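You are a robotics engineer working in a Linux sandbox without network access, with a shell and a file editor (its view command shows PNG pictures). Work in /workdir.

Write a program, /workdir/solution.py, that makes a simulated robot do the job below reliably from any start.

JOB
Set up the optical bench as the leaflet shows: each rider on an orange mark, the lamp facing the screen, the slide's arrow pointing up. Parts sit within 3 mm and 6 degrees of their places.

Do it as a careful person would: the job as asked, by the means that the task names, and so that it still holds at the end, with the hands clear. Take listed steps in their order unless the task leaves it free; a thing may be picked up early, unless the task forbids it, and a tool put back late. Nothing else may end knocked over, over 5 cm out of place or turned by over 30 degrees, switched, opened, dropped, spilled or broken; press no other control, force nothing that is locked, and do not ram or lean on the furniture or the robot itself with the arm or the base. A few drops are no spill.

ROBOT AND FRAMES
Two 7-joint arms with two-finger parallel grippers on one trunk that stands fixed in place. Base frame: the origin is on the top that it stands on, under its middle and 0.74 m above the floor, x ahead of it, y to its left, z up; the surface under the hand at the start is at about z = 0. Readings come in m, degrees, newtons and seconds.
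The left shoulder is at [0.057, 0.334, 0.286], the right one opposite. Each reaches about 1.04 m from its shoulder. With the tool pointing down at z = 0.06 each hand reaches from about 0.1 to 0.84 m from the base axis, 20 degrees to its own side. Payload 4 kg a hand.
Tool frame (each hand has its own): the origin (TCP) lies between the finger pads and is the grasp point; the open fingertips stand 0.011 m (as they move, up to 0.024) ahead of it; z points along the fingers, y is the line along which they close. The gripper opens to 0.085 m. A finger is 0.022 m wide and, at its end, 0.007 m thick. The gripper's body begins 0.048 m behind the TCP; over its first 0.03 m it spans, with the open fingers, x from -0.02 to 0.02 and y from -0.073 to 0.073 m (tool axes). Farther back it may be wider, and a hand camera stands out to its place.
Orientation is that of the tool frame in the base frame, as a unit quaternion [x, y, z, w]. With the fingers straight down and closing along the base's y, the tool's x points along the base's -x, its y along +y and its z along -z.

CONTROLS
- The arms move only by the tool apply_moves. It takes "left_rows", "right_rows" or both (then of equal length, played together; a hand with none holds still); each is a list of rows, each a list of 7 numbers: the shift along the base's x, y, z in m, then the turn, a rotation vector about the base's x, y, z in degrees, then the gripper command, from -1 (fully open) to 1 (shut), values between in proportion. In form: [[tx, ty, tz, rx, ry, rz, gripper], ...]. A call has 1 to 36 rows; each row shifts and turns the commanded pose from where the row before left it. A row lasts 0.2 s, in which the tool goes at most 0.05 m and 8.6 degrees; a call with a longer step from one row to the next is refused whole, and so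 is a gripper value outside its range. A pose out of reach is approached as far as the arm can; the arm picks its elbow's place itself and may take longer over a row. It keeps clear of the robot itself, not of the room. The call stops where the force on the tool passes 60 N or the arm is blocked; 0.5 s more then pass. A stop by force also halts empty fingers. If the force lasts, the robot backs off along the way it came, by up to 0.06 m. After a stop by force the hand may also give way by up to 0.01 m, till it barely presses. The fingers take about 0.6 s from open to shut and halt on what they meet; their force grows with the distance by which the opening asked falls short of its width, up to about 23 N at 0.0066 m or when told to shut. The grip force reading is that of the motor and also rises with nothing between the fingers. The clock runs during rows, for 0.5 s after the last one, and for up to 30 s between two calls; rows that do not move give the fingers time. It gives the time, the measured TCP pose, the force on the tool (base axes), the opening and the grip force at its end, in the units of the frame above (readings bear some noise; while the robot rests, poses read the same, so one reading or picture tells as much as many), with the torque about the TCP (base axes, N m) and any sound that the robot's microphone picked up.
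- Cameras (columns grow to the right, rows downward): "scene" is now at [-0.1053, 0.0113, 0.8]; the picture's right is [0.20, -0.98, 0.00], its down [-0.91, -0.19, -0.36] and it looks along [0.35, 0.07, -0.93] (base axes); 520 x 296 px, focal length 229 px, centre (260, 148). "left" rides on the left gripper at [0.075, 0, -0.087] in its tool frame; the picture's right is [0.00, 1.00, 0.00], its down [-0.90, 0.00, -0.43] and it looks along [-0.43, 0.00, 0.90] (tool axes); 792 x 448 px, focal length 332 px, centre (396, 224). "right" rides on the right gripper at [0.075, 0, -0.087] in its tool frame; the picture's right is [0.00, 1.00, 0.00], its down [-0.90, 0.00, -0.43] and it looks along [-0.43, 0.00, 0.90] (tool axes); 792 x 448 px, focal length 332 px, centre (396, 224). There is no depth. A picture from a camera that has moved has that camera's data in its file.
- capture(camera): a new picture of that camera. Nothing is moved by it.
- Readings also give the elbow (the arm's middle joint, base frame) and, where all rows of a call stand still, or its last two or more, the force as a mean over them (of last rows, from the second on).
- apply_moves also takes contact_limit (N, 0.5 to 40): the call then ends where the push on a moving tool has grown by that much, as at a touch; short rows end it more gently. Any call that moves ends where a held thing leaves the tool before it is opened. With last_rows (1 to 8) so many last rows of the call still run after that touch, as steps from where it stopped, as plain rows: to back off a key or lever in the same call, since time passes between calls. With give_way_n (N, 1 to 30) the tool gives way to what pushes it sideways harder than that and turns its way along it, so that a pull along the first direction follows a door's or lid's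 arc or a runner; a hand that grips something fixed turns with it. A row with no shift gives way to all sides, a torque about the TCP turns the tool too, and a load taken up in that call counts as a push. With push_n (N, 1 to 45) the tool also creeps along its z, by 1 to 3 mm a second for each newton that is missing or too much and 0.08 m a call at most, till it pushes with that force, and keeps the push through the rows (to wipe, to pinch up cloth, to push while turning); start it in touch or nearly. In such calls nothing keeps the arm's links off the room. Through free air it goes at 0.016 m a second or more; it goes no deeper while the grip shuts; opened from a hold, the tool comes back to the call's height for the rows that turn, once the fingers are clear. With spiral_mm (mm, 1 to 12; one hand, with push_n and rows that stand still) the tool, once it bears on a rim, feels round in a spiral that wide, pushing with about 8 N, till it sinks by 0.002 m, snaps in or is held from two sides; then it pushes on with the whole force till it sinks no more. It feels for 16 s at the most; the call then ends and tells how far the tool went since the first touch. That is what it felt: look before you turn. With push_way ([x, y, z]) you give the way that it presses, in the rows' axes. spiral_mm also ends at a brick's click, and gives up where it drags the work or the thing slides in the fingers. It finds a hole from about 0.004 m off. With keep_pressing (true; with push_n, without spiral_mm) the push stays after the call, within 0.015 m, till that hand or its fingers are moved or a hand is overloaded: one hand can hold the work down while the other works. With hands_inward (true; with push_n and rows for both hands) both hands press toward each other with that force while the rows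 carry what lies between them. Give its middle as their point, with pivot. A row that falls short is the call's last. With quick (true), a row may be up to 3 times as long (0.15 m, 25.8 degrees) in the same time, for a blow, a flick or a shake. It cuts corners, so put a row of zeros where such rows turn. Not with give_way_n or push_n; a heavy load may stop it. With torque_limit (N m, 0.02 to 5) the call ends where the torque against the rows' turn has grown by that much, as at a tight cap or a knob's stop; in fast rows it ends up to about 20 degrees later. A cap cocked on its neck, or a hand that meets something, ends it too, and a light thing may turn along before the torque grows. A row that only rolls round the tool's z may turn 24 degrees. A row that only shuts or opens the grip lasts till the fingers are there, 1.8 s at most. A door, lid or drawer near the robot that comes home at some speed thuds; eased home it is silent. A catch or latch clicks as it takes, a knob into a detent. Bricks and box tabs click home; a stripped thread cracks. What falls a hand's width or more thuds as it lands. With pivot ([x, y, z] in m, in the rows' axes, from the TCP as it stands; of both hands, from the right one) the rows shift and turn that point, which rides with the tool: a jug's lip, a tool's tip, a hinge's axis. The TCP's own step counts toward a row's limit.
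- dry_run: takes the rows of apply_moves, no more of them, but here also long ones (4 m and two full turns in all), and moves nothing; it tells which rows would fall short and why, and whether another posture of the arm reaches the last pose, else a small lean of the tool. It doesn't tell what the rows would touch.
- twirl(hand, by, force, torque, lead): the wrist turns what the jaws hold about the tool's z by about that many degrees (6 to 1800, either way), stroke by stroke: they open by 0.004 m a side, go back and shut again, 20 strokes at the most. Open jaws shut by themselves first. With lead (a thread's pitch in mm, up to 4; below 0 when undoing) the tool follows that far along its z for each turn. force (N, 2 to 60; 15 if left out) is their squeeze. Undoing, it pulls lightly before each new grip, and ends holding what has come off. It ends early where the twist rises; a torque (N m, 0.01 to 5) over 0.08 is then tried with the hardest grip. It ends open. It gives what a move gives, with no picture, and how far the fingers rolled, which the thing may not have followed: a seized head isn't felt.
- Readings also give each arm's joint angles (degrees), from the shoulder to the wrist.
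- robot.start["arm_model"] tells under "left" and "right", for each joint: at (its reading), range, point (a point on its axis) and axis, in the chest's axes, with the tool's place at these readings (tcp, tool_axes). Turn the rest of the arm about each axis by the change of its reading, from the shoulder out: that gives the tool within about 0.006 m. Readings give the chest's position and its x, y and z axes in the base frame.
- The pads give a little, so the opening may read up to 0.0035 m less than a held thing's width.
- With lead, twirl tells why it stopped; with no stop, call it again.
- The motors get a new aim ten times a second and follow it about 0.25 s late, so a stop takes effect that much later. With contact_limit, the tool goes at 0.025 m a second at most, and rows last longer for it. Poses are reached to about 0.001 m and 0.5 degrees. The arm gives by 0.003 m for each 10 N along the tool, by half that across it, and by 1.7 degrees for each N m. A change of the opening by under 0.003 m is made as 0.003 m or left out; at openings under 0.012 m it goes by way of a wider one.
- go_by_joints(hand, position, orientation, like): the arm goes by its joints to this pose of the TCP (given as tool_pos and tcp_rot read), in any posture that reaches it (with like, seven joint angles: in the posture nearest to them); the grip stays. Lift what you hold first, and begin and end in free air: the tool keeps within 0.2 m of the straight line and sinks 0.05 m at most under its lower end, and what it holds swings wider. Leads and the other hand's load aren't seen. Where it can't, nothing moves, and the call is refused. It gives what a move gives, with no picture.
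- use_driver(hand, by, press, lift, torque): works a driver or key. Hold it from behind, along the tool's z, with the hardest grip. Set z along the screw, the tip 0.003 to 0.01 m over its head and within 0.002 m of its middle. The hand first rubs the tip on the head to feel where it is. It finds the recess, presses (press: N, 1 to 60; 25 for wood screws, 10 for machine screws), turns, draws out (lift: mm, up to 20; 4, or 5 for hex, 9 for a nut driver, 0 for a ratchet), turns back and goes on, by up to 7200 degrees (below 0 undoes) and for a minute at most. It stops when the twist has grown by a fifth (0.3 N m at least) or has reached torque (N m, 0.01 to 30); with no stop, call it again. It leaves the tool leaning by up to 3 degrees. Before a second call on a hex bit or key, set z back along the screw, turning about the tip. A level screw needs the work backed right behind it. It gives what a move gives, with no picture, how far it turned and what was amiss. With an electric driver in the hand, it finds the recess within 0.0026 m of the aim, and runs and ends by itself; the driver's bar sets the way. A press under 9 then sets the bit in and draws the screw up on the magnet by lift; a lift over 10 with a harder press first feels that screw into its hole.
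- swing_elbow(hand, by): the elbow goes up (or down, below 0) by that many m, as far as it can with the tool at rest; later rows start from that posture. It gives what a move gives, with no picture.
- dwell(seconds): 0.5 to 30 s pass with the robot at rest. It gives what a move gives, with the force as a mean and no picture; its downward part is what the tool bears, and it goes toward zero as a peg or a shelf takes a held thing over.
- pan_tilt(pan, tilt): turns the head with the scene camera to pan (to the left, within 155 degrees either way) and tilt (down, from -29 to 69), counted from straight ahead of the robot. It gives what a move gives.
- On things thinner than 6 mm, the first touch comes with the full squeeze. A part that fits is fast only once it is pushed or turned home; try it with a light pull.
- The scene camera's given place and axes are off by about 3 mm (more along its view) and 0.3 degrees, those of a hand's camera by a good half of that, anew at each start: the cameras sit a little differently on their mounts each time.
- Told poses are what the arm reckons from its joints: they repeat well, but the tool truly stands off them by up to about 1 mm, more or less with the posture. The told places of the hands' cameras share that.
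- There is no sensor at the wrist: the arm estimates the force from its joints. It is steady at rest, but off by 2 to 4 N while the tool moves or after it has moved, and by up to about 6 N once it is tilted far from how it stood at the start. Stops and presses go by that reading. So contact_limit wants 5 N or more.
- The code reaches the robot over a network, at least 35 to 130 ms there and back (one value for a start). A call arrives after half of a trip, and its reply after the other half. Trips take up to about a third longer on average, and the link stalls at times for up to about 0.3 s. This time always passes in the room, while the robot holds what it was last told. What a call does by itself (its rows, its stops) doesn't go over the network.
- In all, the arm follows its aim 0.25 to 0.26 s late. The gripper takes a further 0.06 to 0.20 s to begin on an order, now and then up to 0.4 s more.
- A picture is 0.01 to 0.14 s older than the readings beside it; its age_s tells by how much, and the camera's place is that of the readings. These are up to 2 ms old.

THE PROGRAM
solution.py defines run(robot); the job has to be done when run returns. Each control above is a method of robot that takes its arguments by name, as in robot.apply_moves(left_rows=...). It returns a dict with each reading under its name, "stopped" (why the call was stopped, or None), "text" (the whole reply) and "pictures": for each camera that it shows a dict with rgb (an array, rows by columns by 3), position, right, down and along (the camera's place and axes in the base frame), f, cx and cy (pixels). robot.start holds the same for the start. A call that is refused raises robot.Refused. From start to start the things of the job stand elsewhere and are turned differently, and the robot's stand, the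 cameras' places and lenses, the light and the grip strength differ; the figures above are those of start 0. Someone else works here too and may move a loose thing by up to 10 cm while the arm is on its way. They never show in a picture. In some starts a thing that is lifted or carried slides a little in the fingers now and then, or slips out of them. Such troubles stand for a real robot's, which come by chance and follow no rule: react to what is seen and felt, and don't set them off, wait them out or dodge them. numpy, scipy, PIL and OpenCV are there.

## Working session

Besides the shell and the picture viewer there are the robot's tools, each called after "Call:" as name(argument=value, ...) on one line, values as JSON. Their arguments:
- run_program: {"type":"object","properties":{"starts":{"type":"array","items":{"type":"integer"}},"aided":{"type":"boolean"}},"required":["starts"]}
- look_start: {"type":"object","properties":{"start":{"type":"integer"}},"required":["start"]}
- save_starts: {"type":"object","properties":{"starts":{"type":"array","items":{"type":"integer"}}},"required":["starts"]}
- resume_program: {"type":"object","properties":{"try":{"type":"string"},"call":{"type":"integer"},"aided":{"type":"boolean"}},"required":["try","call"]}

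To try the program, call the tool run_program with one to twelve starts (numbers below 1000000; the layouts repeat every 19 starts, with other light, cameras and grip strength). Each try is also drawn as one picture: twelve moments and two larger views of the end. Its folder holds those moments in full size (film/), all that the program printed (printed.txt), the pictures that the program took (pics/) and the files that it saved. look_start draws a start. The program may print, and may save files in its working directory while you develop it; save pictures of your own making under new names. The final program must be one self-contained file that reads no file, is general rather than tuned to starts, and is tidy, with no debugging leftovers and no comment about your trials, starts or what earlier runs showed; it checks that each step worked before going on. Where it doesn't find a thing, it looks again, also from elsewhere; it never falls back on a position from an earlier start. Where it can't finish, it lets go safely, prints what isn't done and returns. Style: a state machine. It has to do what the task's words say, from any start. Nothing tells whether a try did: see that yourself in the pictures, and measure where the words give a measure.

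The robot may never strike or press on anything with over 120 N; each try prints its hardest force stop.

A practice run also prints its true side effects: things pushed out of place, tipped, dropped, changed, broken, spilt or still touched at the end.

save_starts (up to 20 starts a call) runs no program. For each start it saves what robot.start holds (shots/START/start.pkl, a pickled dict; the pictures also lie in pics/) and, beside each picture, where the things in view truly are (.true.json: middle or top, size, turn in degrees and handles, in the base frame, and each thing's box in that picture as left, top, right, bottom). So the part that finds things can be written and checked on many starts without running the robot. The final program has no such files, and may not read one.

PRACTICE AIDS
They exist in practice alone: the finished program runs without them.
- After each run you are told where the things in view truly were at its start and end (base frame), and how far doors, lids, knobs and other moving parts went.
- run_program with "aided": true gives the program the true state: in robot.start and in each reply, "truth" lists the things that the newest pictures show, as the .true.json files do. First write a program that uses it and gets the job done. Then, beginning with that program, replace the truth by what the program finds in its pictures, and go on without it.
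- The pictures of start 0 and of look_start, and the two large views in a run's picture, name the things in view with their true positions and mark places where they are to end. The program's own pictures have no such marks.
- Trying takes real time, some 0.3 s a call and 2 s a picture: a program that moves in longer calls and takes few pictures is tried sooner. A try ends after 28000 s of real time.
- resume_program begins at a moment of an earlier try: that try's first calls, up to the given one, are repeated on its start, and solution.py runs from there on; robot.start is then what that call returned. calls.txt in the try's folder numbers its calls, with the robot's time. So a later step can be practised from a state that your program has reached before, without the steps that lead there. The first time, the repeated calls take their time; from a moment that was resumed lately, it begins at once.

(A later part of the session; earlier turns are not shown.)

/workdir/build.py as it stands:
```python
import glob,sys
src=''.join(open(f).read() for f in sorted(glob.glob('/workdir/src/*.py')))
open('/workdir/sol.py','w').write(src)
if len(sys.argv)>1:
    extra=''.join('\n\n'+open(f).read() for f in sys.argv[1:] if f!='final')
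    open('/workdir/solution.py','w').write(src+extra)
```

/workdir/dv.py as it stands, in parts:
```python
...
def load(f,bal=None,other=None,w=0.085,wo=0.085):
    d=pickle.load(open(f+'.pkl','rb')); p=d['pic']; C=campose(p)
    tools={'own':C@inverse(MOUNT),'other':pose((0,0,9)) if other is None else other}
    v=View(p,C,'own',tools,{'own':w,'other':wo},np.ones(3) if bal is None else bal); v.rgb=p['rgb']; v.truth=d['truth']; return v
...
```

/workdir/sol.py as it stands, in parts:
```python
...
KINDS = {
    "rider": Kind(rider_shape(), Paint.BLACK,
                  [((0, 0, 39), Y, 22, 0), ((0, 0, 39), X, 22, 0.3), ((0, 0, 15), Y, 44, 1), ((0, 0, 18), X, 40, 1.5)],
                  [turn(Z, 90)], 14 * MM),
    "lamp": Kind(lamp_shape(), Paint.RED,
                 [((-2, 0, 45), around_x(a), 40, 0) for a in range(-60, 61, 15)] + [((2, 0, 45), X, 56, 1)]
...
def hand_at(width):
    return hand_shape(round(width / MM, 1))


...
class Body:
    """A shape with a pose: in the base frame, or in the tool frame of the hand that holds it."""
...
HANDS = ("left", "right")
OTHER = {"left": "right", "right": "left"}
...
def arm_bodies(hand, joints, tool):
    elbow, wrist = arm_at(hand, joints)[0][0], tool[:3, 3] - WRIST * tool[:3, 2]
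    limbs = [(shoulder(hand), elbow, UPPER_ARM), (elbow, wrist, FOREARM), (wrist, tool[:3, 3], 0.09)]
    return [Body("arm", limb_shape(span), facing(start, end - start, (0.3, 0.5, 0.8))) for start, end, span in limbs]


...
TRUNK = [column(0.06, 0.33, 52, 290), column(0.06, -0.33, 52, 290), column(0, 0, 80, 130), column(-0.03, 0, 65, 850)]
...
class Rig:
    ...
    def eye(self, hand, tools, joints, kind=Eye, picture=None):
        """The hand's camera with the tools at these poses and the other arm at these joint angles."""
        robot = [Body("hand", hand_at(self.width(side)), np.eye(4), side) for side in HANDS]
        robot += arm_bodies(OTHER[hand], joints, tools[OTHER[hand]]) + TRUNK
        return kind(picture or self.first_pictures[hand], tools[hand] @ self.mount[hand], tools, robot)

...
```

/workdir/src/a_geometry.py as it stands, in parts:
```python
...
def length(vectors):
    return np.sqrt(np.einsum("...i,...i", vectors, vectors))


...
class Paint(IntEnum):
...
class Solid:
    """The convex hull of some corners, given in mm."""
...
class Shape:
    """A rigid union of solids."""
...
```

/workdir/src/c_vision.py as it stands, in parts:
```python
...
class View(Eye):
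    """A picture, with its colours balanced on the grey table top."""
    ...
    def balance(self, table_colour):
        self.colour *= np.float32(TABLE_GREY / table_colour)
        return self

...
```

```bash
        plans = (self.planner().hand_over(self.held, self.pinch, margin) for margin in MARGINS)
        plan = next((plan for plan in plans if plan is not None), None)
        if plan is None:
            return State.SET_DOWN
        given, joints, visit = plan
        self.handed += 1
        grasp = inverse(given @ self.held.pose) @ visit.tool
        self.travel(giver, given, joints)
        rig.grip(taker, visit.opening)
        self.travel(taker, visit.above, visit.joints[0])
        self.ways_out[taker], self.observing = [visit.above], True
        for distance in (BACK_OFF, 0.0):
            views = self.cameras(taker)
            self.follow_held(views)
            tool = views[-1].placed(self.held) @ grasp
            if apart(tool, visit.tool) > 8 * MM or angle_between(tool, visit.tool) > 12:
                raise Setback(f"the {self.step.name} has shifted in the fingers")
            rig.move(taker, backed(tool, distance), 0.004, 9)
        opening = min(self.pinch + 0.014, OPEN)
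        self.pinch_part(visit)
        self.held, self.ways_out[taker] = self.held.at(inverse(grasp), taker), []
        rig.grip(giver, opening)
        self.ways_out[giver] = [backed(rig.tool(giver), 0.07)]
        self.withdraw(giver)
        self.follow_held(self.cameras(taker))
        return State.CARRY

    def set_down(self):
        """Lays the part on a free spot of the table."""
        hand = self.held.hand
        self.park(OTHER[hand])
        visit = self.planner().laying(self.held, self.pinch)
        if visit is None:
            raise Setback(f"there is no room to lay the {self.held.name} down")
        self.travel(hand, visit.raised, visit.joints[-1])
        self.ways_out[hand] = [visit.raised]
        self.rig.move(hand, shifted(visit.tool, Z * 0.02), 0.005, 8)
        self.rig.feel(hand, shifted(visit.tool, -Z * 0.01), 0.001, 7)
        self.held = None
        self.rig.grip(hand, self.pinch + 2 * MM, visit.opening)
        self.ways_out[hand] = [visit.hover, visit.above]
        self.withdraw(hand)
        return State.SURVEY

    def recover(self):
        """Gets the hands clear after a setback, and goes on from what they hold."""
        for hand in sorted(HANDS, key=lambda side: self.held is not None and self.held.hand == side):
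            self.withdraw(hand)
        if self.held is None:
            return State.SURVEY
        hand = self.held.hand
        sighting = follow(self.held, self.rig.look(hand), self.bench.things())
        if sighting.merit > 0.4:
            self.held = sighting.body
            self.tries[self.step] += 1
            return State.CARRY if self.tries[self.step] < MOST_TRIES else State.SET_DOWN
        if self.rig.width(hand) > 5 * MM:
            return State.SET_DOWN
        print(f"the {self.held.name} has slipped out")
        self.held = None
        return State.SURVEY

    def finish(self):
        """Lets go safely, clears the hands away, and tells what isn't done."""
        chores = [self.set_down] * (self.held is not None) + [partial(self.park, hand) for hand in HANDS]
        for chore in chores:
            with contextlib.suppress(Setback, self.rig.robot.Refused):
                chore()
        open_steps = [str(step) for step in STEPS if step not in self.bench.seated]
        print("not done: " + ", ".join(open_steps) if open_steps else "the bench is set up")
        return State.DONE


def run(robot):
    Job(robot).run()
E
python - <<'E'
s=open('/workdir/src/a_geometry.py').read()
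s=s.replace("import copy\nimport itertools\n","import contextlib\nimport copy\nimport itertools\nfrom collections import Counter\n").replace("cached_property, lru_cache","cached_property, lru_cache, partial")
open('/workdir/src/a_geometry.py','w').write(s)
s=open('/workdir/src/e_planning.py').read()
s=s.replace('''    def hand_over(self, held, width''','''    def laying(self, held, width):
        """The Visit that lays the held part as flat as can be on a free spot of the table, or None."""
        obstacles, options = self.obstacles(held.hand), []
        for yaw, pitch in itertools.product(range(0, 360, 45), range(-75, 76, 15)):
            tool = turn(Z, yaw) @ turn(Y, pitch) @ DOWNWARD
            corners = carry(tool @ held.pose, held.shape.corners)
            low = min(corners[:, 2].min(), carry(tool, hand_points(width))[:, 2].min() - MM)
            fall = carry(tool, held.middle)[2] - low
            for x, y in itertools.product(np.arange(0.15, 0.5, 0.05), np.arange(-0.5, 0.55, 0.05)):
                step = np.array([x, y, -low])
                options.append((fall * 100 + lean_cost(tool) + abs(x - 0.3) * 3, (shifted(tool, step), corners + step)))

        def visit(option):
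            tool, corners = option
            found = clearance(corners, obstacles, floor=-1) > 0.025 and plan_visit(
                held.hand, held.at(tool @ held.pose), tool, width, obstacles, self.joints[held.hand], 3 * MM)
            return (0, found) if found else None

        return cheapest(options, visit)[0]

    def hand_over(self, held, width''')
open('/workdir/src/e_planning.py','w').write(s)
E
cat > dev.py <<'E'
# ---- development wrapper
import time as _time, pickle as _pickle, traceback as _tb
np.set_printoptions(precision=2, suppress=True, linewidth=200)
_LOG = None; _T0 = _time.time(); _TRUTH = []; _NPIC = [0]; _JOB = [None]; _TIMES = Counter()
def L(*a): print('%5.0f' % (_time.time() - _T0), *a, file=_LOG, flush=True)
def show(T): return 'p=%s r=%s' % (np.round(T[:3, 3] / MM, 1), np.round(Rotation.from_matrix(T[:3, :3]).as_euler('xyz', degrees=True), 1))
class Spy:
    def __init__(s, robot):
        s.r = robot; s.Refused = robot.Refused; s.start = robot.start; s.n = 0
    def __getattr__(s, name):
        def call(**k):
            t = _time.time()
            try: rep = getattr(s.r, name)(**k)
            except s.r.Refused as e:
                L('   REFUSED', name, str(e)[:200]); raise
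            s.n += 1; _TIMES[name] += _time.time() - t; _TIMES[name + '#'] += 1
            if name == 'capture':
                _NPIC[0] = s.n
                if rep.get('truth'): _TRUTH[:] = rep['truth']
            elif rep.get('stopped'):
                L('   STOPPED', s.n, name, rep['stopped'][:160], 'F', rep['left_force'], rep['right_force'])
            return rep
        return call
def terr(body, world):
    c = carry(world, body.shape.middle); T = [t for t in _TRUTH if t['name'].endswith(body.name)]
    if not T: return ''
    t = min(T, key=lambda t: length(c - t['centre']))
    dy = (heading(world) - t['yaw'] + (90 if body.name in ('slide', 'screen') else 0) + 90) % 180 - 90
    return '[%s err %s yaw %.1f tilt %.1f/%s]' % (body.name, np.round((c - t['centre']) / MM, 1), dy, np.degrees(np.arccos(min(1, world[2, 2]))), t['tilt'])
def dump(tag, views, bodies, **extra):
    def B(b): return (b.name, b.pose, b.hand, None if b.name in KINDS else b.shape.solids)
    j = _JOB[0]
    _pickle.dump(dict(views=[dict(n=v.n, hand=v.hand, camera=v.camera, tools=v.tools, widths=v.widths, joints=v.joints, bal=j.rig.table_colour.get(v.hand)) for v in views],
                      bodies=[B(b) for b in bodies], things=[B(b) for b in j.bench.things()], marks=j.bench.marks, truth=list(_TRUTH), **extra), open('d%04d_%s.pkl' % (_NPIC[0], tag), 'wb'))
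_look = Rig.look
def look(self, *hands):
    vs = _look(self, *hands)
    for k, (h, v) in enumerate(zip(hands, vs)):
        v.hand = h; v.n = self.robot.n - len(hands) + 1 + k; v.widths = {s: self.width(s) for s in HANDS}; v.joints = self.joints(OTHER[h])
    return vs
Rig.look = look
_follow = follow
def follow(body, views, known):
    s = _follow(body, views, known)
    L('   follow', [v.n for v in views], body.name, body.hand, 'sup %.2f match %.2f shown %d' % (s.support, s.match, s.shown), 'moved', np.round((s.body.middle - body.middle) / MM, 1), '%.1f' % angle_between(s.body.pose, body.pose), terr(s.body, views[-1].placed(s.body)))
    dump('follow', views, [body, s.body]); return s
_run = Fit.run
def frun(self, *a):
    before = {b: b.pose for b in self.free}
    r = _run(self, *a)
    if self.focus is not None:
        j = _JOB[0]; v = self.views[-1]; bs = list(self.free); top = bs[-1]
        rel = inverse(j.bench.goal(j.step)) @ v.placed(top)
        L('   stack', [v.n for v in self.views], 'rel', show(rel), 'doubt', np.round(self.doubt(top, bs[-2])[:3] / MM, 2), ' '.join('%s s%s' % (b.name, '/'.join('%.2f' % self.support(b, w) for w in self.views)) for b in bs), ' '.join(terr(b, v.placed(b)) for b in bs[-2:]))
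        dump('stack', self.views, bs, before=list(before.values()), step=STEPS.index(j.step))
    return r
Fit.run = frun
_stock = Bench.take_stock
def stock(self, views):
    r = _stock(self, views)
    L('   stock', r, 'seated', [STEPS.index(s) for s in self.seated], 'missing', [n for n in KINDS if self.missing(n)], 'marks', self.marks and np.round(np.array(self.marks) / MM, 1), [b.name for b in self.fixtures])
    for b in self.loose: L('     loose', b.name, show(b.pose))
    dump('stock', views, self.loose, seated=[STEPS.index(s) for s in self.seated]); return r
Bench.take_stock = stock
def wrap(name):
    f = getattr(Job, name)
    def g(self):
        L(name.upper(), self.step if name != 'choose' else '', 'call', self.rig.robot.n)
        try: r = f(self)
        except Setback as e:
            L('   SETBACK', e); raise
        if (name == 'choose' and r is State.APPROACH) or (name == 'carry' and r is State.ALIGN):
            v = self.visit; L('   visit', v.hand, 'w %.0f open %.0f lean %.0f cost %.1f margin %.1f' % (v.width / MM, v.opening / MM, lean(v.tool), v.cost, self.margin / MM), show(v.tool), 'obs' * self.observing)
        if name == 'grasp': L('   width %.1f' % (self.rig.width(self.held.hand) / MM))
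        return r
    setattr(Job, name, g)
for _s in State:
    if _s is not State.DONE: wrap(_s.name.lower())
def run(robot):
    global _LOG
    _LOG = open('log.txt', 'w'); job = _JOB[0] = Job(Spy(robot))
    try: job.run()
    except Exception:
        L(_tb.format_exc()); print(_tb.format_exc()[-600:])
    L('END', dict(_TIMES), 'clock', job.rig.reading.get('clock'))
E
python build.py dev.py && python -c "import solution" && ls runs/007_start12 runs/007_start12/pics | head -30; cat runs/007_start12/calls.txt | head -5
```

```text
runs/007_start12:
calls.txt
film
film.png
pics
printed.txt
solution.py
survey.pkl

runs/007_start12/pics:
000_left.json
000_left.png
000_right.json
000_right.png
000_scene.json
000_scene.png
002_right.json
002_right.png
004_left.json
004_left.png
006_right.json
006_right.png
009_right.json
009_right.png
011_left.json
011_left.png
013_left.json
013_left.png
014_scene.json
014_scene.png
1 1.2 s apply_moves
2 1.3 s capture
3 2.5 s apply_moves
4 2.6 s capture
5 4.5 s apply_moves
```

Call:
run_program(starts=[7], aided=true)

```text
start 7: the program ran to its end; ended at 99 s after 14 calls; force stops 0; side effects: none; picture: runs/009_start7/film.png
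truly, at the start (base frame, m): optical rail middle [0.21, -0.052, 0.021], turned -65.0 degrees; rider middle [0.322, 0.328, 0.047], turned -90.0 degrees; rider middle [0.322, 0.238, 0.047], turned -90.0 degrees; rider middle [0.407, 0.328, 0.047], turned -90.0 degrees; rider middle [0.407, 0.238, 0.047], turned -90.0 degrees; ray lamp middle [0.402, -0.432, 0.049], turned -90.0 degrees; slide frame middle [0.193, -0.45, 0.039], turned -75.0 degrees; mounted lens middle [0.402, -0.342, 0.053], turned -90.0 degrees; screen clip middle [0.272, -0.342, 0.032], turned -90.0 degrees; arrow slide middle [0.497, 0.342, 0.047], turned -90.0 degrees; white screen middle [0.497, 0.239, 0.057], turned -90.0 degrees; optics leaflet middle [0.576, -0.07, 0.133], turned -90.0 degrees; optics board middle [0.332, -0.387, 0.011], turned -90.0 degrees; rider board middle [0.407, 0.283, 0.017], turned -90.0 degrees
truly, at the end (base frame, m): optical rail middle [0.21, -0.052, 0.021], turned -65.0 degrees; rider middle [0.322, 0.328, 0.047], turned -90.0 degrees; rider middle [0.322, 0.238, 0.047], turned -90.0 degrees; rider middle [0.407, 0.328, 0.047], turned -90.0 degrees; rider middle [0.407, 0.238, 0.047], turned -90.0 degrees; ray lamp middle [0.402, -0.432, 0.049], turned -90.0 degrees; slide frame middle [0.193, -0.45, 0.039], turned -75.0 degrees; mounted lens middle [0.402, -0.342, 0.053], turned -90.0 degrees; screen clip middle [0.272, -0.342, 0.032], turned -90.0 degrees; arrow slide middle [0.497, 0.342, 0.047], turned -90.0 degrees; white screen middle [0.497, 0.239, 0.057], turned -90.0 degrees; orange t-shirt middle [0.288, 0.557, 0.026], its own corners (two of the hem, then the upper outer ends) [[0.233, 0.534, 0.006], [0.259, 0.581, 0.002], [0.297, 0.523,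 0.001], [0.287, 0.703, 0.007]], the middle of its top edge [0.328, 0.595, 0.002], 20% lying open; optics board middle [0.332, -0.387, 0.011], turned -90.0 degrees
^^^^^^^^^^^^^^^^^^^^^^^^^^^^^^^^^^^^^^^^^^^^^^^^^^^^^^^^^^^^^^^^^^^^^^^^^^^^^^^^^^^^^^^^^^^^^^^^^^^^^^^^^^^^^^^^^^^^
                      bodies=[B(b) for b in bodies], things=[B(b) for b in j.bench.things()], marks=j.bench.marks, truth=list(_TRUTH), **extra), open('d%04d_%s.pkl' % (_NPIC[0], tag), 'wb'))
                      ^^^^^^^^^^^^^^^^^^^^^^^^^^^^^^^^^^^^^^^^^^^^^^^^^^^^^^^^^^^^^^^^^^^^^^^^^^^^^^^^^^^^^^^^^^^^^^^^^^^^^^^^^^^^^^^^^^^^^^^^^^^^^^^^^^^^^^^^^^^^^^^^^^^^^^^^^^^^^^^^^^^^^^^^
_pickle.PicklingError: Can't pickle <class '<run_path>.Solid'>: import of module '<run_path>' failed
```

```bash
cd /workdir && sed -i 's/None if b.name in KINDS else b.shape.solids)/None if b.name in KINDS else ([(q.corners \/ MM, int(q.paint)) for q in b.shape.solids], b.shape.spacing))/' dev.py && python build.py dev.py && head -30 runs/009_start7/log.txt | cut -c1-220; cat runs/009_start7/calls.txt; cat > ld.py <<'E'
from dv import *
import glob,sys,time
def mkb(t):
    n,p,h,so=t
    return Body(n,KINDS[n].shape if so is None else Shape([Solid(c,Paint(q)) for c,q in so[0]],so[1]),p,h)
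def rundir(r): return glob.glob(f'/workdir/runs/{r}*')[0] if isinstance(r,str) else r
def loadv(R,d):
    f=f"{R}/pics/{d['n']:03d}_{d['hand']}"; p=json.load(open(f+'.json')); p['rgb']=np.array(Image.open(f+'.png').convert('RGB'))
    if 'f' not in p: print(p.keys())
    h=d['hand']; robot=[Body('hand',hand_at(d['widths'][k]),np.eye(4),k) for k in HANDS]+arm_bodies(OTHER[h],d['joints'],d['tools'][OTHER[h]])+TRUNK
    v=View(p,d['camera'],d['tools'],robot).balance(d['bal']); v.hand=h; v.n=d['n']; return v
def ld(r,n,tag):
    R=rundir(r); D=pickle.load(open(f'{R}/d{n:04d}_{tag}.pkl','rb'))
    D['views']=[loadv(R,d) for d in D['views']]; D['bodies']=[mkb(b) for b in D['bodies']]; D['things']=[mkb(b) for b in D['things']]
    return D
def others(D,bodies): return [t for t in D['things'] if not any(t.name==b.name and b.hand is None and length(t.middle-b.middle)<0.015 for b in bodies)]
E
```

```text
    0 SURVEY None call 0
    0 SEARCH None call 0
   80    stock True seated [] missing [] marks [-169.7  -95.2   19.8  169.8] ['leaflet', 'clutter', 'clutter', 'clutter', 'board', 'board', 'wall', 'wall']
   80      loose lamp p=[ 402.3 -428.2   27.7] r=[  0.4  -0.5 -88.9]
   80      loose frame p=[ 192.5 -449.7   22.1] r=[ -0.1   0.4 105.5]
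   80      loose lens p=[ 402.4 -340.7   26.5] r=[ -0.2  -0.1 -89.4]
   80      loose clip p=[ 271.6 -340.8   27. ] r=[ 0.   0.2 90.1]
   80      loose screen p=[497.8 238.2  21.5] r=[  -0.    -0.  -179.9]
   80      loose rider p=[322.6 327.5  20.6] r=[  0.4  -0.2 -89.8]
   80      loose rider p=[323.2 238.1  21.2] r=[  0.4  -0.  -89.5]
   80      loose rider p=[408.2 238.4  21.4] r=[-0.1  0.3 90.2]
   80      loose rider p=[407.4 328.5  22.3] r=[  0.3  -0.2 -89.8]
   80      loose slide p=[497.8 316.8  50.7] r=[-91.4  -7.5  -0.3]
   80 Traceback (most recent call last):
  File "solution.py", line 2295, in run
    try: job.run()
         ~~~~~~~^^
  File "solution.py", line 1832, in run
    state = getattr(self, state.name.lower())()
  File "solution.py", line 2282, in g
    try: r = f(self)
             ~^^^^^^
  File "solution.py", line 1891, in search
    found = self.bench.take_stock(self.views)
  File "solution.py", line 2276, in stock
    dump('stock', views, self.loose, seated=[STEPS.index(s) for s in self.seated]); return r
    ~~~~^^^^^^^^^^^^^^^^^^^^^^^^^^^^^^^^^^^^^^^^^^^^^^^^^^^^^^^^^^^^^^^^^^^^^^^^^^
  File "solution.py", line 2246, in dump
    _pickle.dump(dict(views=[dict(n=v.n, hand=v.hand, camera=v.camera, tools=v.tools, widths=v.widths, joints=v.joints, bal=j.rig.table_colour.get(v.hand)) for v in views],
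    ~~~~~~~~~~~~^^^^^^^^^^^^^^^^^^^^^^^^^^^^^^^^^^^^^^^^^^^^^^^^^^^^^^^^^^^^^^^^^^^^^^^^^^^^^^^^^^^^^^^^^^^^^^^^^^^^^^^^^^^^^^^^^^^^^^^^^^^^^^^^^^^^^^^^^^^^^^^^^^^^^^^^^^^^
1 4.4 s go_by_joints
2 15.5 s go_by_joints
3 26.1 s go_by_joints
4 30.7 s go_by_joints
5 44.9 s go_by_joints
6 45.0 s capture
7 49.1 s go_by_joints
8 49.2 s capture
9 64.7 s go_by_joints
10 78.9 s go_by_joints
11 79.0 s capture
12 83.1 s go_by_joints
13 83.3 s capture
14 98.7 s go_by_joints
```

Call:
run_program(starts=[7], aided=true)

```text
start 7: the program ran to its end; ended at 2076 s after 752 calls; force stops 0; side effects: op screen is still touched; picture: runs/010_start7/film.png
truly, at the start (base frame, m): optical rail middle [0.21, -0.052, 0.021], turned -65.0 degrees; rider middle [0.322, 0.328, 0.047], turned -90.0 degrees; rider middle [0.322, 0.238, 0.047], turned -90.0 degrees; rider middle [0.407, 0.328, 0.047], turned -90.0 degrees; rider middle [0.407, 0.238, 0.047], turned -90.0 degrees; ray lamp middle [0.402, -0.432, 0.049], turned -90.0 degrees; slide frame middle [0.193, -0.45, 0.039], turned -75.0 degrees; mounted lens middle [0.402, -0.342, 0.053], turned -90.0 degrees; screen clip middle [0.272, -0.342, 0.032], turned -90.0 degrees; arrow slide middle [0.497, 0.342, 0.047], turned -90.0 degrees; white screen middle [0.497, 0.239, 0.057], turned -90.0 degrees; optics leaflet middle [0.576, -0.07, 0.133], turned -90.0 degrees; optics board middle [0.332, -0.387, 0.011], turned -90.0 degrees; rider board middle [0.407, 0.283, 0.017], turned -90.0 degrees
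truly, at the end (base frame, m): optical rail middle [0.21, -0.052, 0.021], turned -65.0 degrees; rider middle [0.283, -0.206, 0.051], turned -65.0 degrees; rider middle [0.138, 0.102, 0.051], turned -65.0 degrees; rider middle [0.219, -0.07, 0.051], turned 115.0 degrees; rider middle [0.169, 0.035, 0.051], turned -65.0 degrees; ray lamp middle [0.336, 0.114, 0.014], turned -103.0 degrees; slide frame middle [0.169, 0.035, 0.091], turned 115.0 degrees; mounted lens middle [0.218, -0.071, 0.101], turned -65.0 degrees; screen clip middle [0.283, -0.206, 0.08], turned -65.0 degrees; arrow slide middle [0.09, 0.417, 0.002], turned -116.0 degrees; white screen middle [0.171, 0.46, 0.362], turned 0.0 degrees; optics board middle [0.332, -0.387, 0.011], turned -90.0 degrees; optics leaflet middle [0.576, -0.07, 0.133], turned -90.0 degrees; orange t-shirt middle [0.288, 0.557, 0.026], its own corners (two of the hem, then the upper outer ends) [[0.233, 0.534, 0.006], [0.259, 0.581, 0.002], [0.297, 0.523, 0.001], [0.287, 0.703, 0.007]], the middle of its top edge [0.328, 0.595, 0.002], 20% lying open
insert: the lamp stopped 24 mm short of its seat
align: the left hand stopped short: out of reach
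align: the lamp isn't seen in the fingers
carry: no free way for the left arm
carry: no free way for the left arm
carry: no free way for the left arm
a part has been moved
insert: the slide stopped 34 mm short of its seat
insert: the slide stopped 34 mm short of its seat
align: the slide isn't seen in the fingers
the slide has slipped out
a part has been moved
align: the screen isn't seen in the fingers
align: the screen isn't seen in the fingers
align: the screen isn't seen in the fingers
align: the screen isn't seen in the fingers
align: the screen isn't seen in the fingers
set_down: no free way for the right arm
set_down: no free way for the right arm
set_down: no free way for the right arm
set_down: no free way for the right arm
set_down: no free way for the right arm
set_down: no free way for the right arm
set_down: no free way for the right arm
set_down: no free way for the right arm
set_down: no free way for the right arm
set_down: no free way for the right arm
set_down: no free way for the right arm
not done: lamp at mark 1, slide at mark 2, screen at mark 4
```

```bash
cd /workdir; sed -n '14,125p' runs/010_start7/log.txt | cut -c1-260; tail -1 runs/010_start7/log.txt
```

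```text
   80 CHOOSE  call 14
   82    visit right w 22 open 42 lean 0 cost 0.5 margin 3.0 p=[322.8 238.3  72.5] r=[-179.7   -0.1  -89.5] 
   82 APPROACH rider at mark 1 call 14
   97    follow [18] rider None sup 0.88 match 0.84 shown 88 moved [-0.3  1.2 -1.5] 0.2 [rider err [ 0.7  1.4 -2.2] yaw 0.4 tilt 0.3/0]
  100    follow [18, 20] rider None sup 0.87 match 0.84 shown 176 moved [0.  0.1 0.3] 0.2 [rider err [ 0.7  1.4 -2. ] yaw 0.5 tilt 0.3/0]
  100 GRASP rider at mark 1 call 20
  112    follow [26] rider right sup 0.94 match 0.39 shown 61 moved [ 0.3 -0.1 -0.7] 0.5 [rider err [ 0.3  1.5 -1.3] yaw -0.1 tilt 0.7/1]
  112    width 22.0
  112 CARRY rider at mark 1 call 26
  124    visit right w 22 open 42 lean 0 cost 0.2 margin 3.0 p=[138.1 102.8  78.7] r=[179.6  -0.3 -64.9] obs
  124 ALIGN rider at mark 1 call 28
  126    follow [29, 30] rider right sup 0.94 match 0.28 shown 108 moved [ 0.1 -0.  -0.2] 0.5 [rider err [ 0.1  1.4 -0.7] yaw -0.4 tilt 0.5/0]
  127    stack [29, 30] rel p=[ 0.7  0.9 79.7] r=[ 0.3  0.4 -0.5] doubt [0.25 0.2  0.43] rail s0.82/0.95 rider s0.90/0.93 [rail err [0.2 1.3 0.6] yaw 0.2 tilt 0.0/0] [rider err [ 0.1  1.5 -0.8] yaw -0.3 tilt 0.5/0]
  134    follow [34, 35] rider right sup 0.87 match 0.43 shown 165 moved [0. 0. 0.] 0.2 [rider err [-0.   1.8 -1.5] yaw 0.3 tilt 0.3/0]
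  134    stack [34, 35] rel p=[-0.3  0.6 17.5] r=[-0.3 -0.2  0.1] doubt [0.23 0.2  0.31] rail s0.88/0.95 rider s0.93/0.76 [rail err [1.  1.7 0.1] yaw 0.3 tilt 0.0/0] [rider err [-0.   1.8 -1.5] yaw 0.4 tilt 0.3/0]
  141    follow [40, 41] rider right sup 0.85 match 0.42 shown 162 moved [ 0.1 -0.  -0.1] 0.3 [rider err [ 0.5  2.  -0.8] yaw 0.2 tilt 0.4/0]
  141    stack [40, 41] rel p=[-0.4  1.5 17.1] r=[-0.   0.3  0. ] doubt [0.23 0.2  0.31] rail s0.85/0.95 rider s0.93/0.70 [rail err [0.8 1.7 0.1] yaw 0.3 tilt 0.0/0] [rider err [ 0.4  2.  -0.9] yaw 0.3 tilt 0.3/0]
  148    follow [46, 47] rider right sup 0.86 match 0.43 shown 165 moved [ 0.1 -0.  -0.1] 0.1 [rider err [ 0.4  1.7 -1.5] yaw -0.7 tilt 0.1/0]
  148    stack [46, 47] rel p=[-0.3  1.3 17.6] r=[0.1 0.  0.1] doubt [0.23 0.2  0.31] rail s0.88/0.94 rider s0.92/0.75 [rail err [ 0.9  1.6 -0. ] yaw 0.3 tilt 0.0/0] [rider err [ 0.3  1.8 -1.5] yaw -0.6 tilt 0.1/0]
  155    follow [52, 53] rider right sup 0.86 match 0.43 shown 163 moved [ 0.   0.  -0.1] 0.1 [rider err [ 0.3  1.7 -1. ] yaw -0.7 tilt 0.2/0]
  156    stack [52, 53] rel p=[-0.2  1.2 17.1] r=[0.  0.1 0.1] doubt [0.23 0.2  0.31] rail s0.85/0.94 rider s0.93/0.73 [rail err [ 1.   1.7 -0.1] yaw 0.3 tilt 0.0/0] [rider err [ 0.3  1.8 -1.1] yaw -0.5 tilt 0.1/0]
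  156 INSERT rider at mark 1 call 53
  162    follow [55, 56] rider right sup 0.79 match 0.41 shown 173 moved [ 0.  0. -0.] 0.2 [rider err [ 0.8  1.6 -0.9] yaw -0.2 tilt 0.2/0]
  162    stack [55, 56] rel p=[-0.2  0.5 -0.4] r=[ 0.1 -0.1 -0.5] doubt [0.26 0.21 0.33] rail s0.85/0.95 rider s0.78/0.75 [rail err [1.1 2.  0.3] yaw 0.4 tilt 0.0/0] [rider err [ 0.7  1.8 -1.2] yaw -0.2 tilt 0.2/0]
  162 TRIM rider at mark 1 call 56
  162 RELEASE rider at mark 1 call 56
  167 CHECK rider at mark 1 call 59
  168    stack [60, 61] rel p=[-0.2  0.6 -0.2] r=[ 0.4 -0.  -0.3] doubt [0.19 0.16 0.32] rail s0.86/0.86 rider s0.80/0.93 [rail err [ 0.7  1.8 -0.2] yaw 0.3 tilt 0.0/0] [rider err [ 0.5  1.6 -1.5] yaw -0.0 tilt 0.4/0]
  168 CHOOSE  call 61
  169    visit right w 22 open 42 lean 0 cost 0.2 margin 3.0 p=[407.9 238.9  72.6] r=[-179.8   -0.3  -89.7] obs
  169 APPROACH rider at mark 2 call 61
  176    follow [64] rider None sup 0.86 match 0.80 shown 88 moved [-0.3  1.7 -1.1] 0.3 [rider err [ 0.7  2.4 -1.8] yaw 0.3 tilt 0.2/0]
  178    follow [64, 66] rider None sup 0.89 match 0.82 shown 176 moved [ 0.3 -0.3 -0. ] 0.1 [rider err [ 1.   2.1 -1.8] yaw 0.4 tilt 0.3/0]
  178 GRASP rider at mark 2 call 66
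  191    follow [72] rider right sup 0.94 match 0.44 shown 63 moved [ 0.7  0.8 -0.5] 0.2 [rider err [ 0.2  1.8 -1. ] yaw 0.4 tilt 0.1/0]
  191    width 22.0
  191 CARRY rider at mark 2 call 72
  207    visit right w 22 open 42 lean 0 cost 0.3 margin 3.0 p=[169.7  36.7  75.7] r=[180.   -0.  -64.7] obs
  207 ALIGN rider at mark 2 call 74
  209    follow [75, 76] rider right sup 0.92 match 0.27 shown 147 moved [-0.   0.   4.6] 0.7 [rider err [ 0.7  1.4 -0.4] yaw 0.3 tilt 0.9/1]
  209    stack [75, 76] rel p=[-0.3  1.  75.8] r=[-0.  -1.   0.2] doubt [0.24 0.19 0.33] rail s0.40/0.98 rider s0.87/0.95 [rail err [ 0.6  1.3 -0.4] yaw 0.2 tilt 0.0/0] [rider err [ 0.7  1.5 -0.6] yaw 0.4 tilt 1.0/1]
  221    follow [82, 83] rider right sup 0.87 match 0.50 shown 173 moved [ 0.  -0.  -0.2] 0.3 [rider err [-0.3  1.8 -0.8] yaw 0.4 tilt 0.2/0]
  221    stack [82, 83] rel p=[-0.8  1.3 17.3] r=[ 0.1  0.2 -0.1] doubt [0.34 0.19 0.26] rail s0.63/0.90 rider s0.84/0.74 [rail err [0.6 1.6 0. ] yaw 0.3 tilt 0.0/0] [rider err [-0.2  1.7 -0.8] yaw 0.3 tilt 0.2/0]
  228    follow [88, 89] rider right sup 0.85 match 0.54 shown 173 moved [-0.1 -0.1  0.3] 0.9 [rider err [ 0.6  1.9 -1.3] yaw 0.4 tilt 0.6/0]
  228    stack [88, 89] rel p=[-0.6 -0.2 16.7] r=[ 0.1  0.1 -0.1] doubt [0.35 0.19 0.27] rail s0.59/0.90 rider s0.84/0.76 [rail err [0.8 1.5 0.4] yaw 0.4 tilt 0.0/0] [rider err [ 0.6  1.8 -1.1] yaw 0.3 tilt 0.2/0]
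  234    follow [93, 94] rider right sup 0.82 match 0.49 shown 173 moved [ 0.1  0.  -0.2] 0.1 [rider err [-0.1  1.4 -0.2] yaw 0.4 tilt 0.2/0]
  234    stack [93, 94] rel p=[-0.7  1.3 17.6] r=[ 0.2  0.2 -0.1] doubt [0.33 0.19 0.26] rail s0.67/0.90 rider s0.86/0.73 [rail err [0.9 1.4 0.3] yaw 0.4 tilt 0.0/0] [rider err [-0.1  1.4 -0.3] yaw 0.3 tilt 0.2/0]
  241    follow [99, 100] rider right sup 0.86 match 0.51 shown 173 moved [-0.  -0.   0.2] 0.4 [rider err [ 0.2  1.4 -0.7] yaw 0.4 tilt 0.5/0]
  241    stack [99, 100] rel p=[-0.3  1.3 17.4] r=[ 0.1 -0.  -0.1] doubt [0.32 0.19 0.26] rail s0.70/0.90 rider s0.86/0.74 [rail err [1.  1.6 0.2] yaw 0.4 tilt 0.0/0] [rider err [ 0.2  1.3 -0.5] yaw 0.3 tilt 0.1/0]
  241 INSERT rider at mark 2 call 100
  249    follow [102, 103] rider right sup 0.81 match 0.53 shown 171 moved [ 0. -0.  0.] 0.2 [rider err [ 0.2  2.2 -0.5] yaw 0.3 tilt 0.3/0]
  249    stack [102, 103] rel p=[-0.6  0.4  0.2] r=[ 0.1  0.2 -0.2] doubt [0.33 0.2  0.25] rail s0.74/0.91 rider s0.81/0.80 [rail err [0.8 1.7 0.3] yaw 0.4 tilt 0.0/0] [rider err [ 0.1  2.2 -0.6] yaw 0.2 tilt 0.2/0]
  249 TRIM rider at mark 2 call 103
  249 RELEASE rider at mark 2 call 103
  254 CHECK rider at mark 2 call 106
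  256    stack [107, 108] rel p=[-0.5  0.5 -0.3] r=[ 0.1 -0.1 -0.1] doubt [0.26 0.15 0.27] rail s0.74/0.96 rider s0.88/0.94 [rail err [ 0.6  1.6 -0.2] yaw 0.3 tilt 0.0/0] [rider err [ 0.2  2.3 -1.6] yaw 0.2 tilt 0.2/0]
  256 CHOOSE  call 108
  257    visit left w 22 open 42 lean 0 cost 0.3 margin 3.0 p=[407.1 328.8  73.5] r=[179.6   0.1  90.1] obs
  257 APPROACH rider at mark 3 call 108
  267    follow [114] rider None sup 0.97 match 0.81 shown 88 moved [ 0.2 -1.1 -2.3] 0.6 [rider err [ 0.5 -0.4 -2.1] yaw 0.2 tilt 0.4/0]
  270    follow [114, 116] rider None sup 0.96 match 0.83 shown 176 moved [ 0.3 -0.1  0.3] 0.1 [rider err [ 0.8 -0.5 -1.7] yaw 0.3 tilt 0.5/0]
  270 GRASP rider at mark 3 call 116
  282    follow [122] rider left sup 0.97 match 0.60 shown 63 moved [-0.5  0.4 -0.3] 0.4 [rider err [ 1.3 -1.2 -1.5] yaw 0.4 tilt 0.7/0]
  282    width 22.0
  282 CARRY rider at mark 3 call 122
  304    visit left w 22 open 42 lean 0 cost 0.3 margin 3.0 p=[219.  -68.7  76.2] r=[-179.6   -0.1  -64.7] obs
  304 ALIGN rider at mark 3 call 127
  306    follow [128, 129] rider left sup 0.85 match 0.38 shown 169 moved [ 0.1  0.  -0.2] 0.7 [rider err [-0.6 -0.3 -0.5] yaw 0.3 tilt 0.9/1]
  306    stack [128, 129] rel p=[-1.2  1.5 81. ] r=[ 0.4  0.8 -0.1] doubt [0.24 0.21 0.4 ] rail s0.29/0.97 rider s0.78/0.97 [rail err [ 0.2 -0.8 -0.4] yaw 0.2 tilt 0.0/0] [rider err [-0.6 -0.3 -0.5] yaw 0.1 tilt 0.9/1]
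  316    follow [135, 136] rider left sup 0.89 match 0.41 shown 176 moved [-0.2  0.   0.2] 0.4 [rider err [-0.6  0.2 -1.4] yaw 0.4 tilt 0.4/0]
  316    stack [135, 136] rel p=[ 1.  -0.9 16.5] r=[-0.4  0.1  0.1] doubt [0.31 0.21 0.3 ] rail s0.68/0.90 rider s0.91/0.83 [rail err [ 0.3 -0.8  0.3] yaw 0.2 tilt 0.0/0] [rider err [-0.5  0.1 -1.2] yaw 0.3 tilt 0.4/0]
  324    follow [141, 142] rider left sup 0.89 match 0.44 shown 176 moved [-0.1  0.1  0.1] 0.3 [rider err [-0.9 -0.1 -1.5] yaw 0.6 tilt 0.4/0]
  324    stack [141, 142] rel p=[ 0.7  0.7 17.5] r=[0.4 0.1 0.2] doubt [0.3  0.21 0.3 ] rail s0.68/0.93 rider s0.95/0.77 [rail err [ 0.  -0.8  0.1] yaw 0.2 tilt 0.0/0] [rider err [-0.8 -0.1 -1.4] yaw 0.5 tilt 0.5/0]
  328    follow [145, 146] rider left sup 0.89 match 0.43 shown 177 moved [-0.1  0.   0.1] 0.4 [rider err [-0.2 -0.2 -0.7] yaw 0.3 tilt 0.5/0]
  328    stack [145, 146] rel p=[ 1.4 -0.5 16.9] r=[-0.5  0.  -0.2] doubt [0.31 0.21 0.31] rail s0.68/0.90 rider s0.94/0.77 [rail err [ 0.1 -0.9  0.5] yaw 0.3 tilt 0.0/0] [rider err [-0.1 -0.2 -0.6] yaw 0.1 tilt 0.4/0]
  336    follow [151, 152] rider left sup 0.89 match 0.44 shown 177 moved [-0.  0. -0.] 0.2 [rider err [-0.8  0.4 -0.9] yaw 0.2 tilt 0.2/0]
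  336    stack [151, 152] rel p=[ 1.4  0.2 17.7] r=[ 0.2  0.  -0.3] doubt [0.3  0.21 0.32] rail s0.65/0.93 rider s0.93/0.80 [rail err [ 0.2 -0.6  0.5] yaw 0.3 tilt 0.0/0] [rider err [-0.7  0.3 -0.8] yaw 0.0 tilt 0.2/0]
  336 INSERT rider at mark 3 call 152
  343    follow [154, 155] rider left sup 0.81 match 0.44 shown 170 moved [-0.1  0.   0.1] 0.1 [rider err [ 0.  -0.7 -0.8] yaw 0.6 tilt 0.3/0]
  343    stack [154, 155] rel p=[ 1.1  0.  -0.1] r=[0.3 0.1 0.2] doubt [0.31 0.23 0.31] rail s0.68/0.89 rider s0.79/0.79 [rail err [ 0.3 -0.9  0.5] yaw 0.3 tilt 0.0/0] [rider err [ 0.1 -0.8 -0.7] yaw 0.4 tilt 0.3/0]
  343 TRIM rider at mark 3 call 155
  343 RELEASE rider at mark 3 call 155
  347 CHECK rider at mark 3 call 158
  349    stack [159, 160] rel p=[ 1.4  0.2 -0. ] r=[0.2 0.1 0. ] doubt [0.25 0.15 0.3 ] rail s0.71/0.90 rider s0.84/0.97 [rail err [-0.  -0.7 -0.1] yaw 0.3 tilt 0.0/0] [rider err [ 0.1  0.2 -1.3] yaw 0.3 tilt 0.2/0]
  349 CHOOSE  call 160
  350    visit left w 22 open 42 lean 15 cost 0.2 margin 3.0 p=[325.5 327.8  71.4] r=[179.8  14.6   0.1] obs
  350 APPROACH rider at mark 4 call 160
  362    follow [165] rider None sup 0.95 match 0.74 shown 104 moved [-0.5 -0.8  0.2] 0.4 [rider err [-0.  -1.1 -1.2] yaw 0.3 tilt 0.6/0]
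  364    follow [165, 167] rider None sup 0.88 match 0.60 shown 217 moved [-0.2  0.1  0.1] 0.0 [rider err [-0.3 -1.  -1.1] yaw 0.4 tilt 0.6/0]
  364 GRASP rider at mark 4 call 167
  376    follow [173] rider left sup 0.93 match 0.58 shown 89 moved [-1.  -0.  -0.1] 1.1 [rider err [ 0.  -1.2 -0.2] yaw -0.3 tilt 0.5/0]
  376    width 22.0
  376 CARRY rider at mark 4 call 173
  390    visit left w 22 open 42 lean 14 cost 0.3 margin 3.0 p=[ 286.1 -204.7   75.6] r=[-179.6   13.9   25. ] obs
  390 ALIGN rider at mark 4 call 175
  392    follow [176, 177] rider left sup 0.74 match 0.31 shown 205 moved [-0.1 -0.  -0. ] 0.5 [rider err [ 0.1 -0.6 -0.7] yaw 0.4 tilt 0.5/1]
  392    stack [176, 177] rel p=[ 0.4  0.8 79.8] r=[ 0.6 -0.1  0.1] doubt [0.2  0.2  0.35] rail s0.48/0.95 rider s0.58/0.93 [rail err [ 0.8 -1.   0.5] yaw 0.3 tilt 0.0/0] [rider err [-0.1 -0.6 -0.8] yaw 0.4 tilt 0.6/1]
  401    follow [183, 184] rider left sup 0.88 match 0.44 shown 214 moved [ 0.1  0.  -0.2] 0.5 [rider err [ 0.9 -1.1 -0.9] yaw 0.2 tilt 0.5/0]
  401    stack [183, 184] rel p=[ 1.3  2.2 17.3] r=[-0.3 -0.3 -0. ] doubt [0.21 0.18 0.22] rail s0.52/0.84 rider s0.86/0.92 [rail err [ 0.8 -1.5  0.8] yaw 0.3 tilt 0.0/0] [rider err [ 0.9 -1.2 -1. ] yaw 0.2 tilt 0.4/0]
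  408    follow [189, 190] rider left sup 0.86 match 0.43 shown 213 moved [ 0.  -0.1 -0. ] 0.4 [rider err [ 0.7 -1.4 -0.4] yaw -0.1 tilt 0.3/1]
  408    stack [189, 190] rel p=[ 1.   1.1 17.1] r=[ 0.2  0.3 -0.4] doubt [0.21 0.18 0.23] rail s0.52/0.88 rider s0.81/0.91 [rail err [ 0.8 -1.2  0.6] yaw 0.3 tilt 0.0/0] [rider err [ 0.7 -1.4 -0.4] yaw -0.1 tilt 0.4/1]
  414    follow [195, 196] rider left sup 0.84 match 0.40 shown 213 moved [ 0.   0.  -0.1] 0.2 [rider err [ 0.1 -1.6 -0.7] yaw 0.0 tilt 0.3/1]
  414    stack [195, 196] rel p=[ 0.9  1.  16.5] r=[ 0.2  0.3 -0.4] doubt [0.21 0.18 0.23] rail s0.52/0.85 rider s0.79/0.90 [rail err [ 0.1 -1.6  0.8] yaw 0.4 tilt 0.0/0] [rider err [ 0.  -1.6 -0.8] yaw -0.0 tilt 0.4/1]
  421    follow [201, 202] rider left sup 0.81 match 0.40 shown 213 moved [ 0.   0.  -0.1] 0.1 [rider err [ 0.1 -1.5 -0.3] yaw 0.1 tilt 0.3/1]
  421    stack [201, 202] rel p=[ 0.9  1.  17. ] r=[ 0.2  0.3 -0.3] doubt [0.22 0.18 0.23] rail s0.52/0.88 rider s0.73/0.90 [rail err [ 0.  -1.6  0.8] yaw 0.4 tilt 0.0/0] [rider err [ 0.1 -1.5 -0.3] yaw 0.1 tilt 0.3/1]
  421 INSERT rider at mark 4 call 202
  430    follow [204, 205] rider left sup 0.73 match 0.44 shown 194 moved [ 0.2  0.  -0.2] 0.8 [rider err [ 0.  -1.   0.1] yaw 0.3 tilt 1.3/1]
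  430    stack [204, 205] rel p=[1.3 0.  0.1] r=[-0.7  0.3  0.1] doubt [0.24 0.23 0.22] rail s0.65/0.86 rider s0.73/0.73 [rail err [ 0.6 -1.4  0.9] yaw 0.3 tilt 0.0/0] [rider err [-0.1 -1.1  0. ] yaw 0.4 tilt 0.7/1]
  430 TRIM rider at mark 4 call 205
  430 RELEASE rider at mark 4 call 205
  435 CHECK rider at mark 4 call 208
  437    stack [209, 210] rel p=[ 1.3  0.4 -0.2] r=[ 0.2 -0.1  0.1] doubt [0.17 0.17 0.26] rail s0.64/0.93 rider s0.85/0.81 [rail err [ 0.7 -1.2  0.5] yaw 0.3 tilt 0.0/0] [rider err [ 1.1 -0.7 -0.8] yaw 0.4 tilt 0.3/0]
 2363 END {'go_by_joints': 1131.4083082675934, 'go_by_joints#': 197, 'capture': 267.1267867088318, 'capture#': 268, 'apply_moves': 578.3086843490601, 'apply_moves#': 272} clock 2075.7
```

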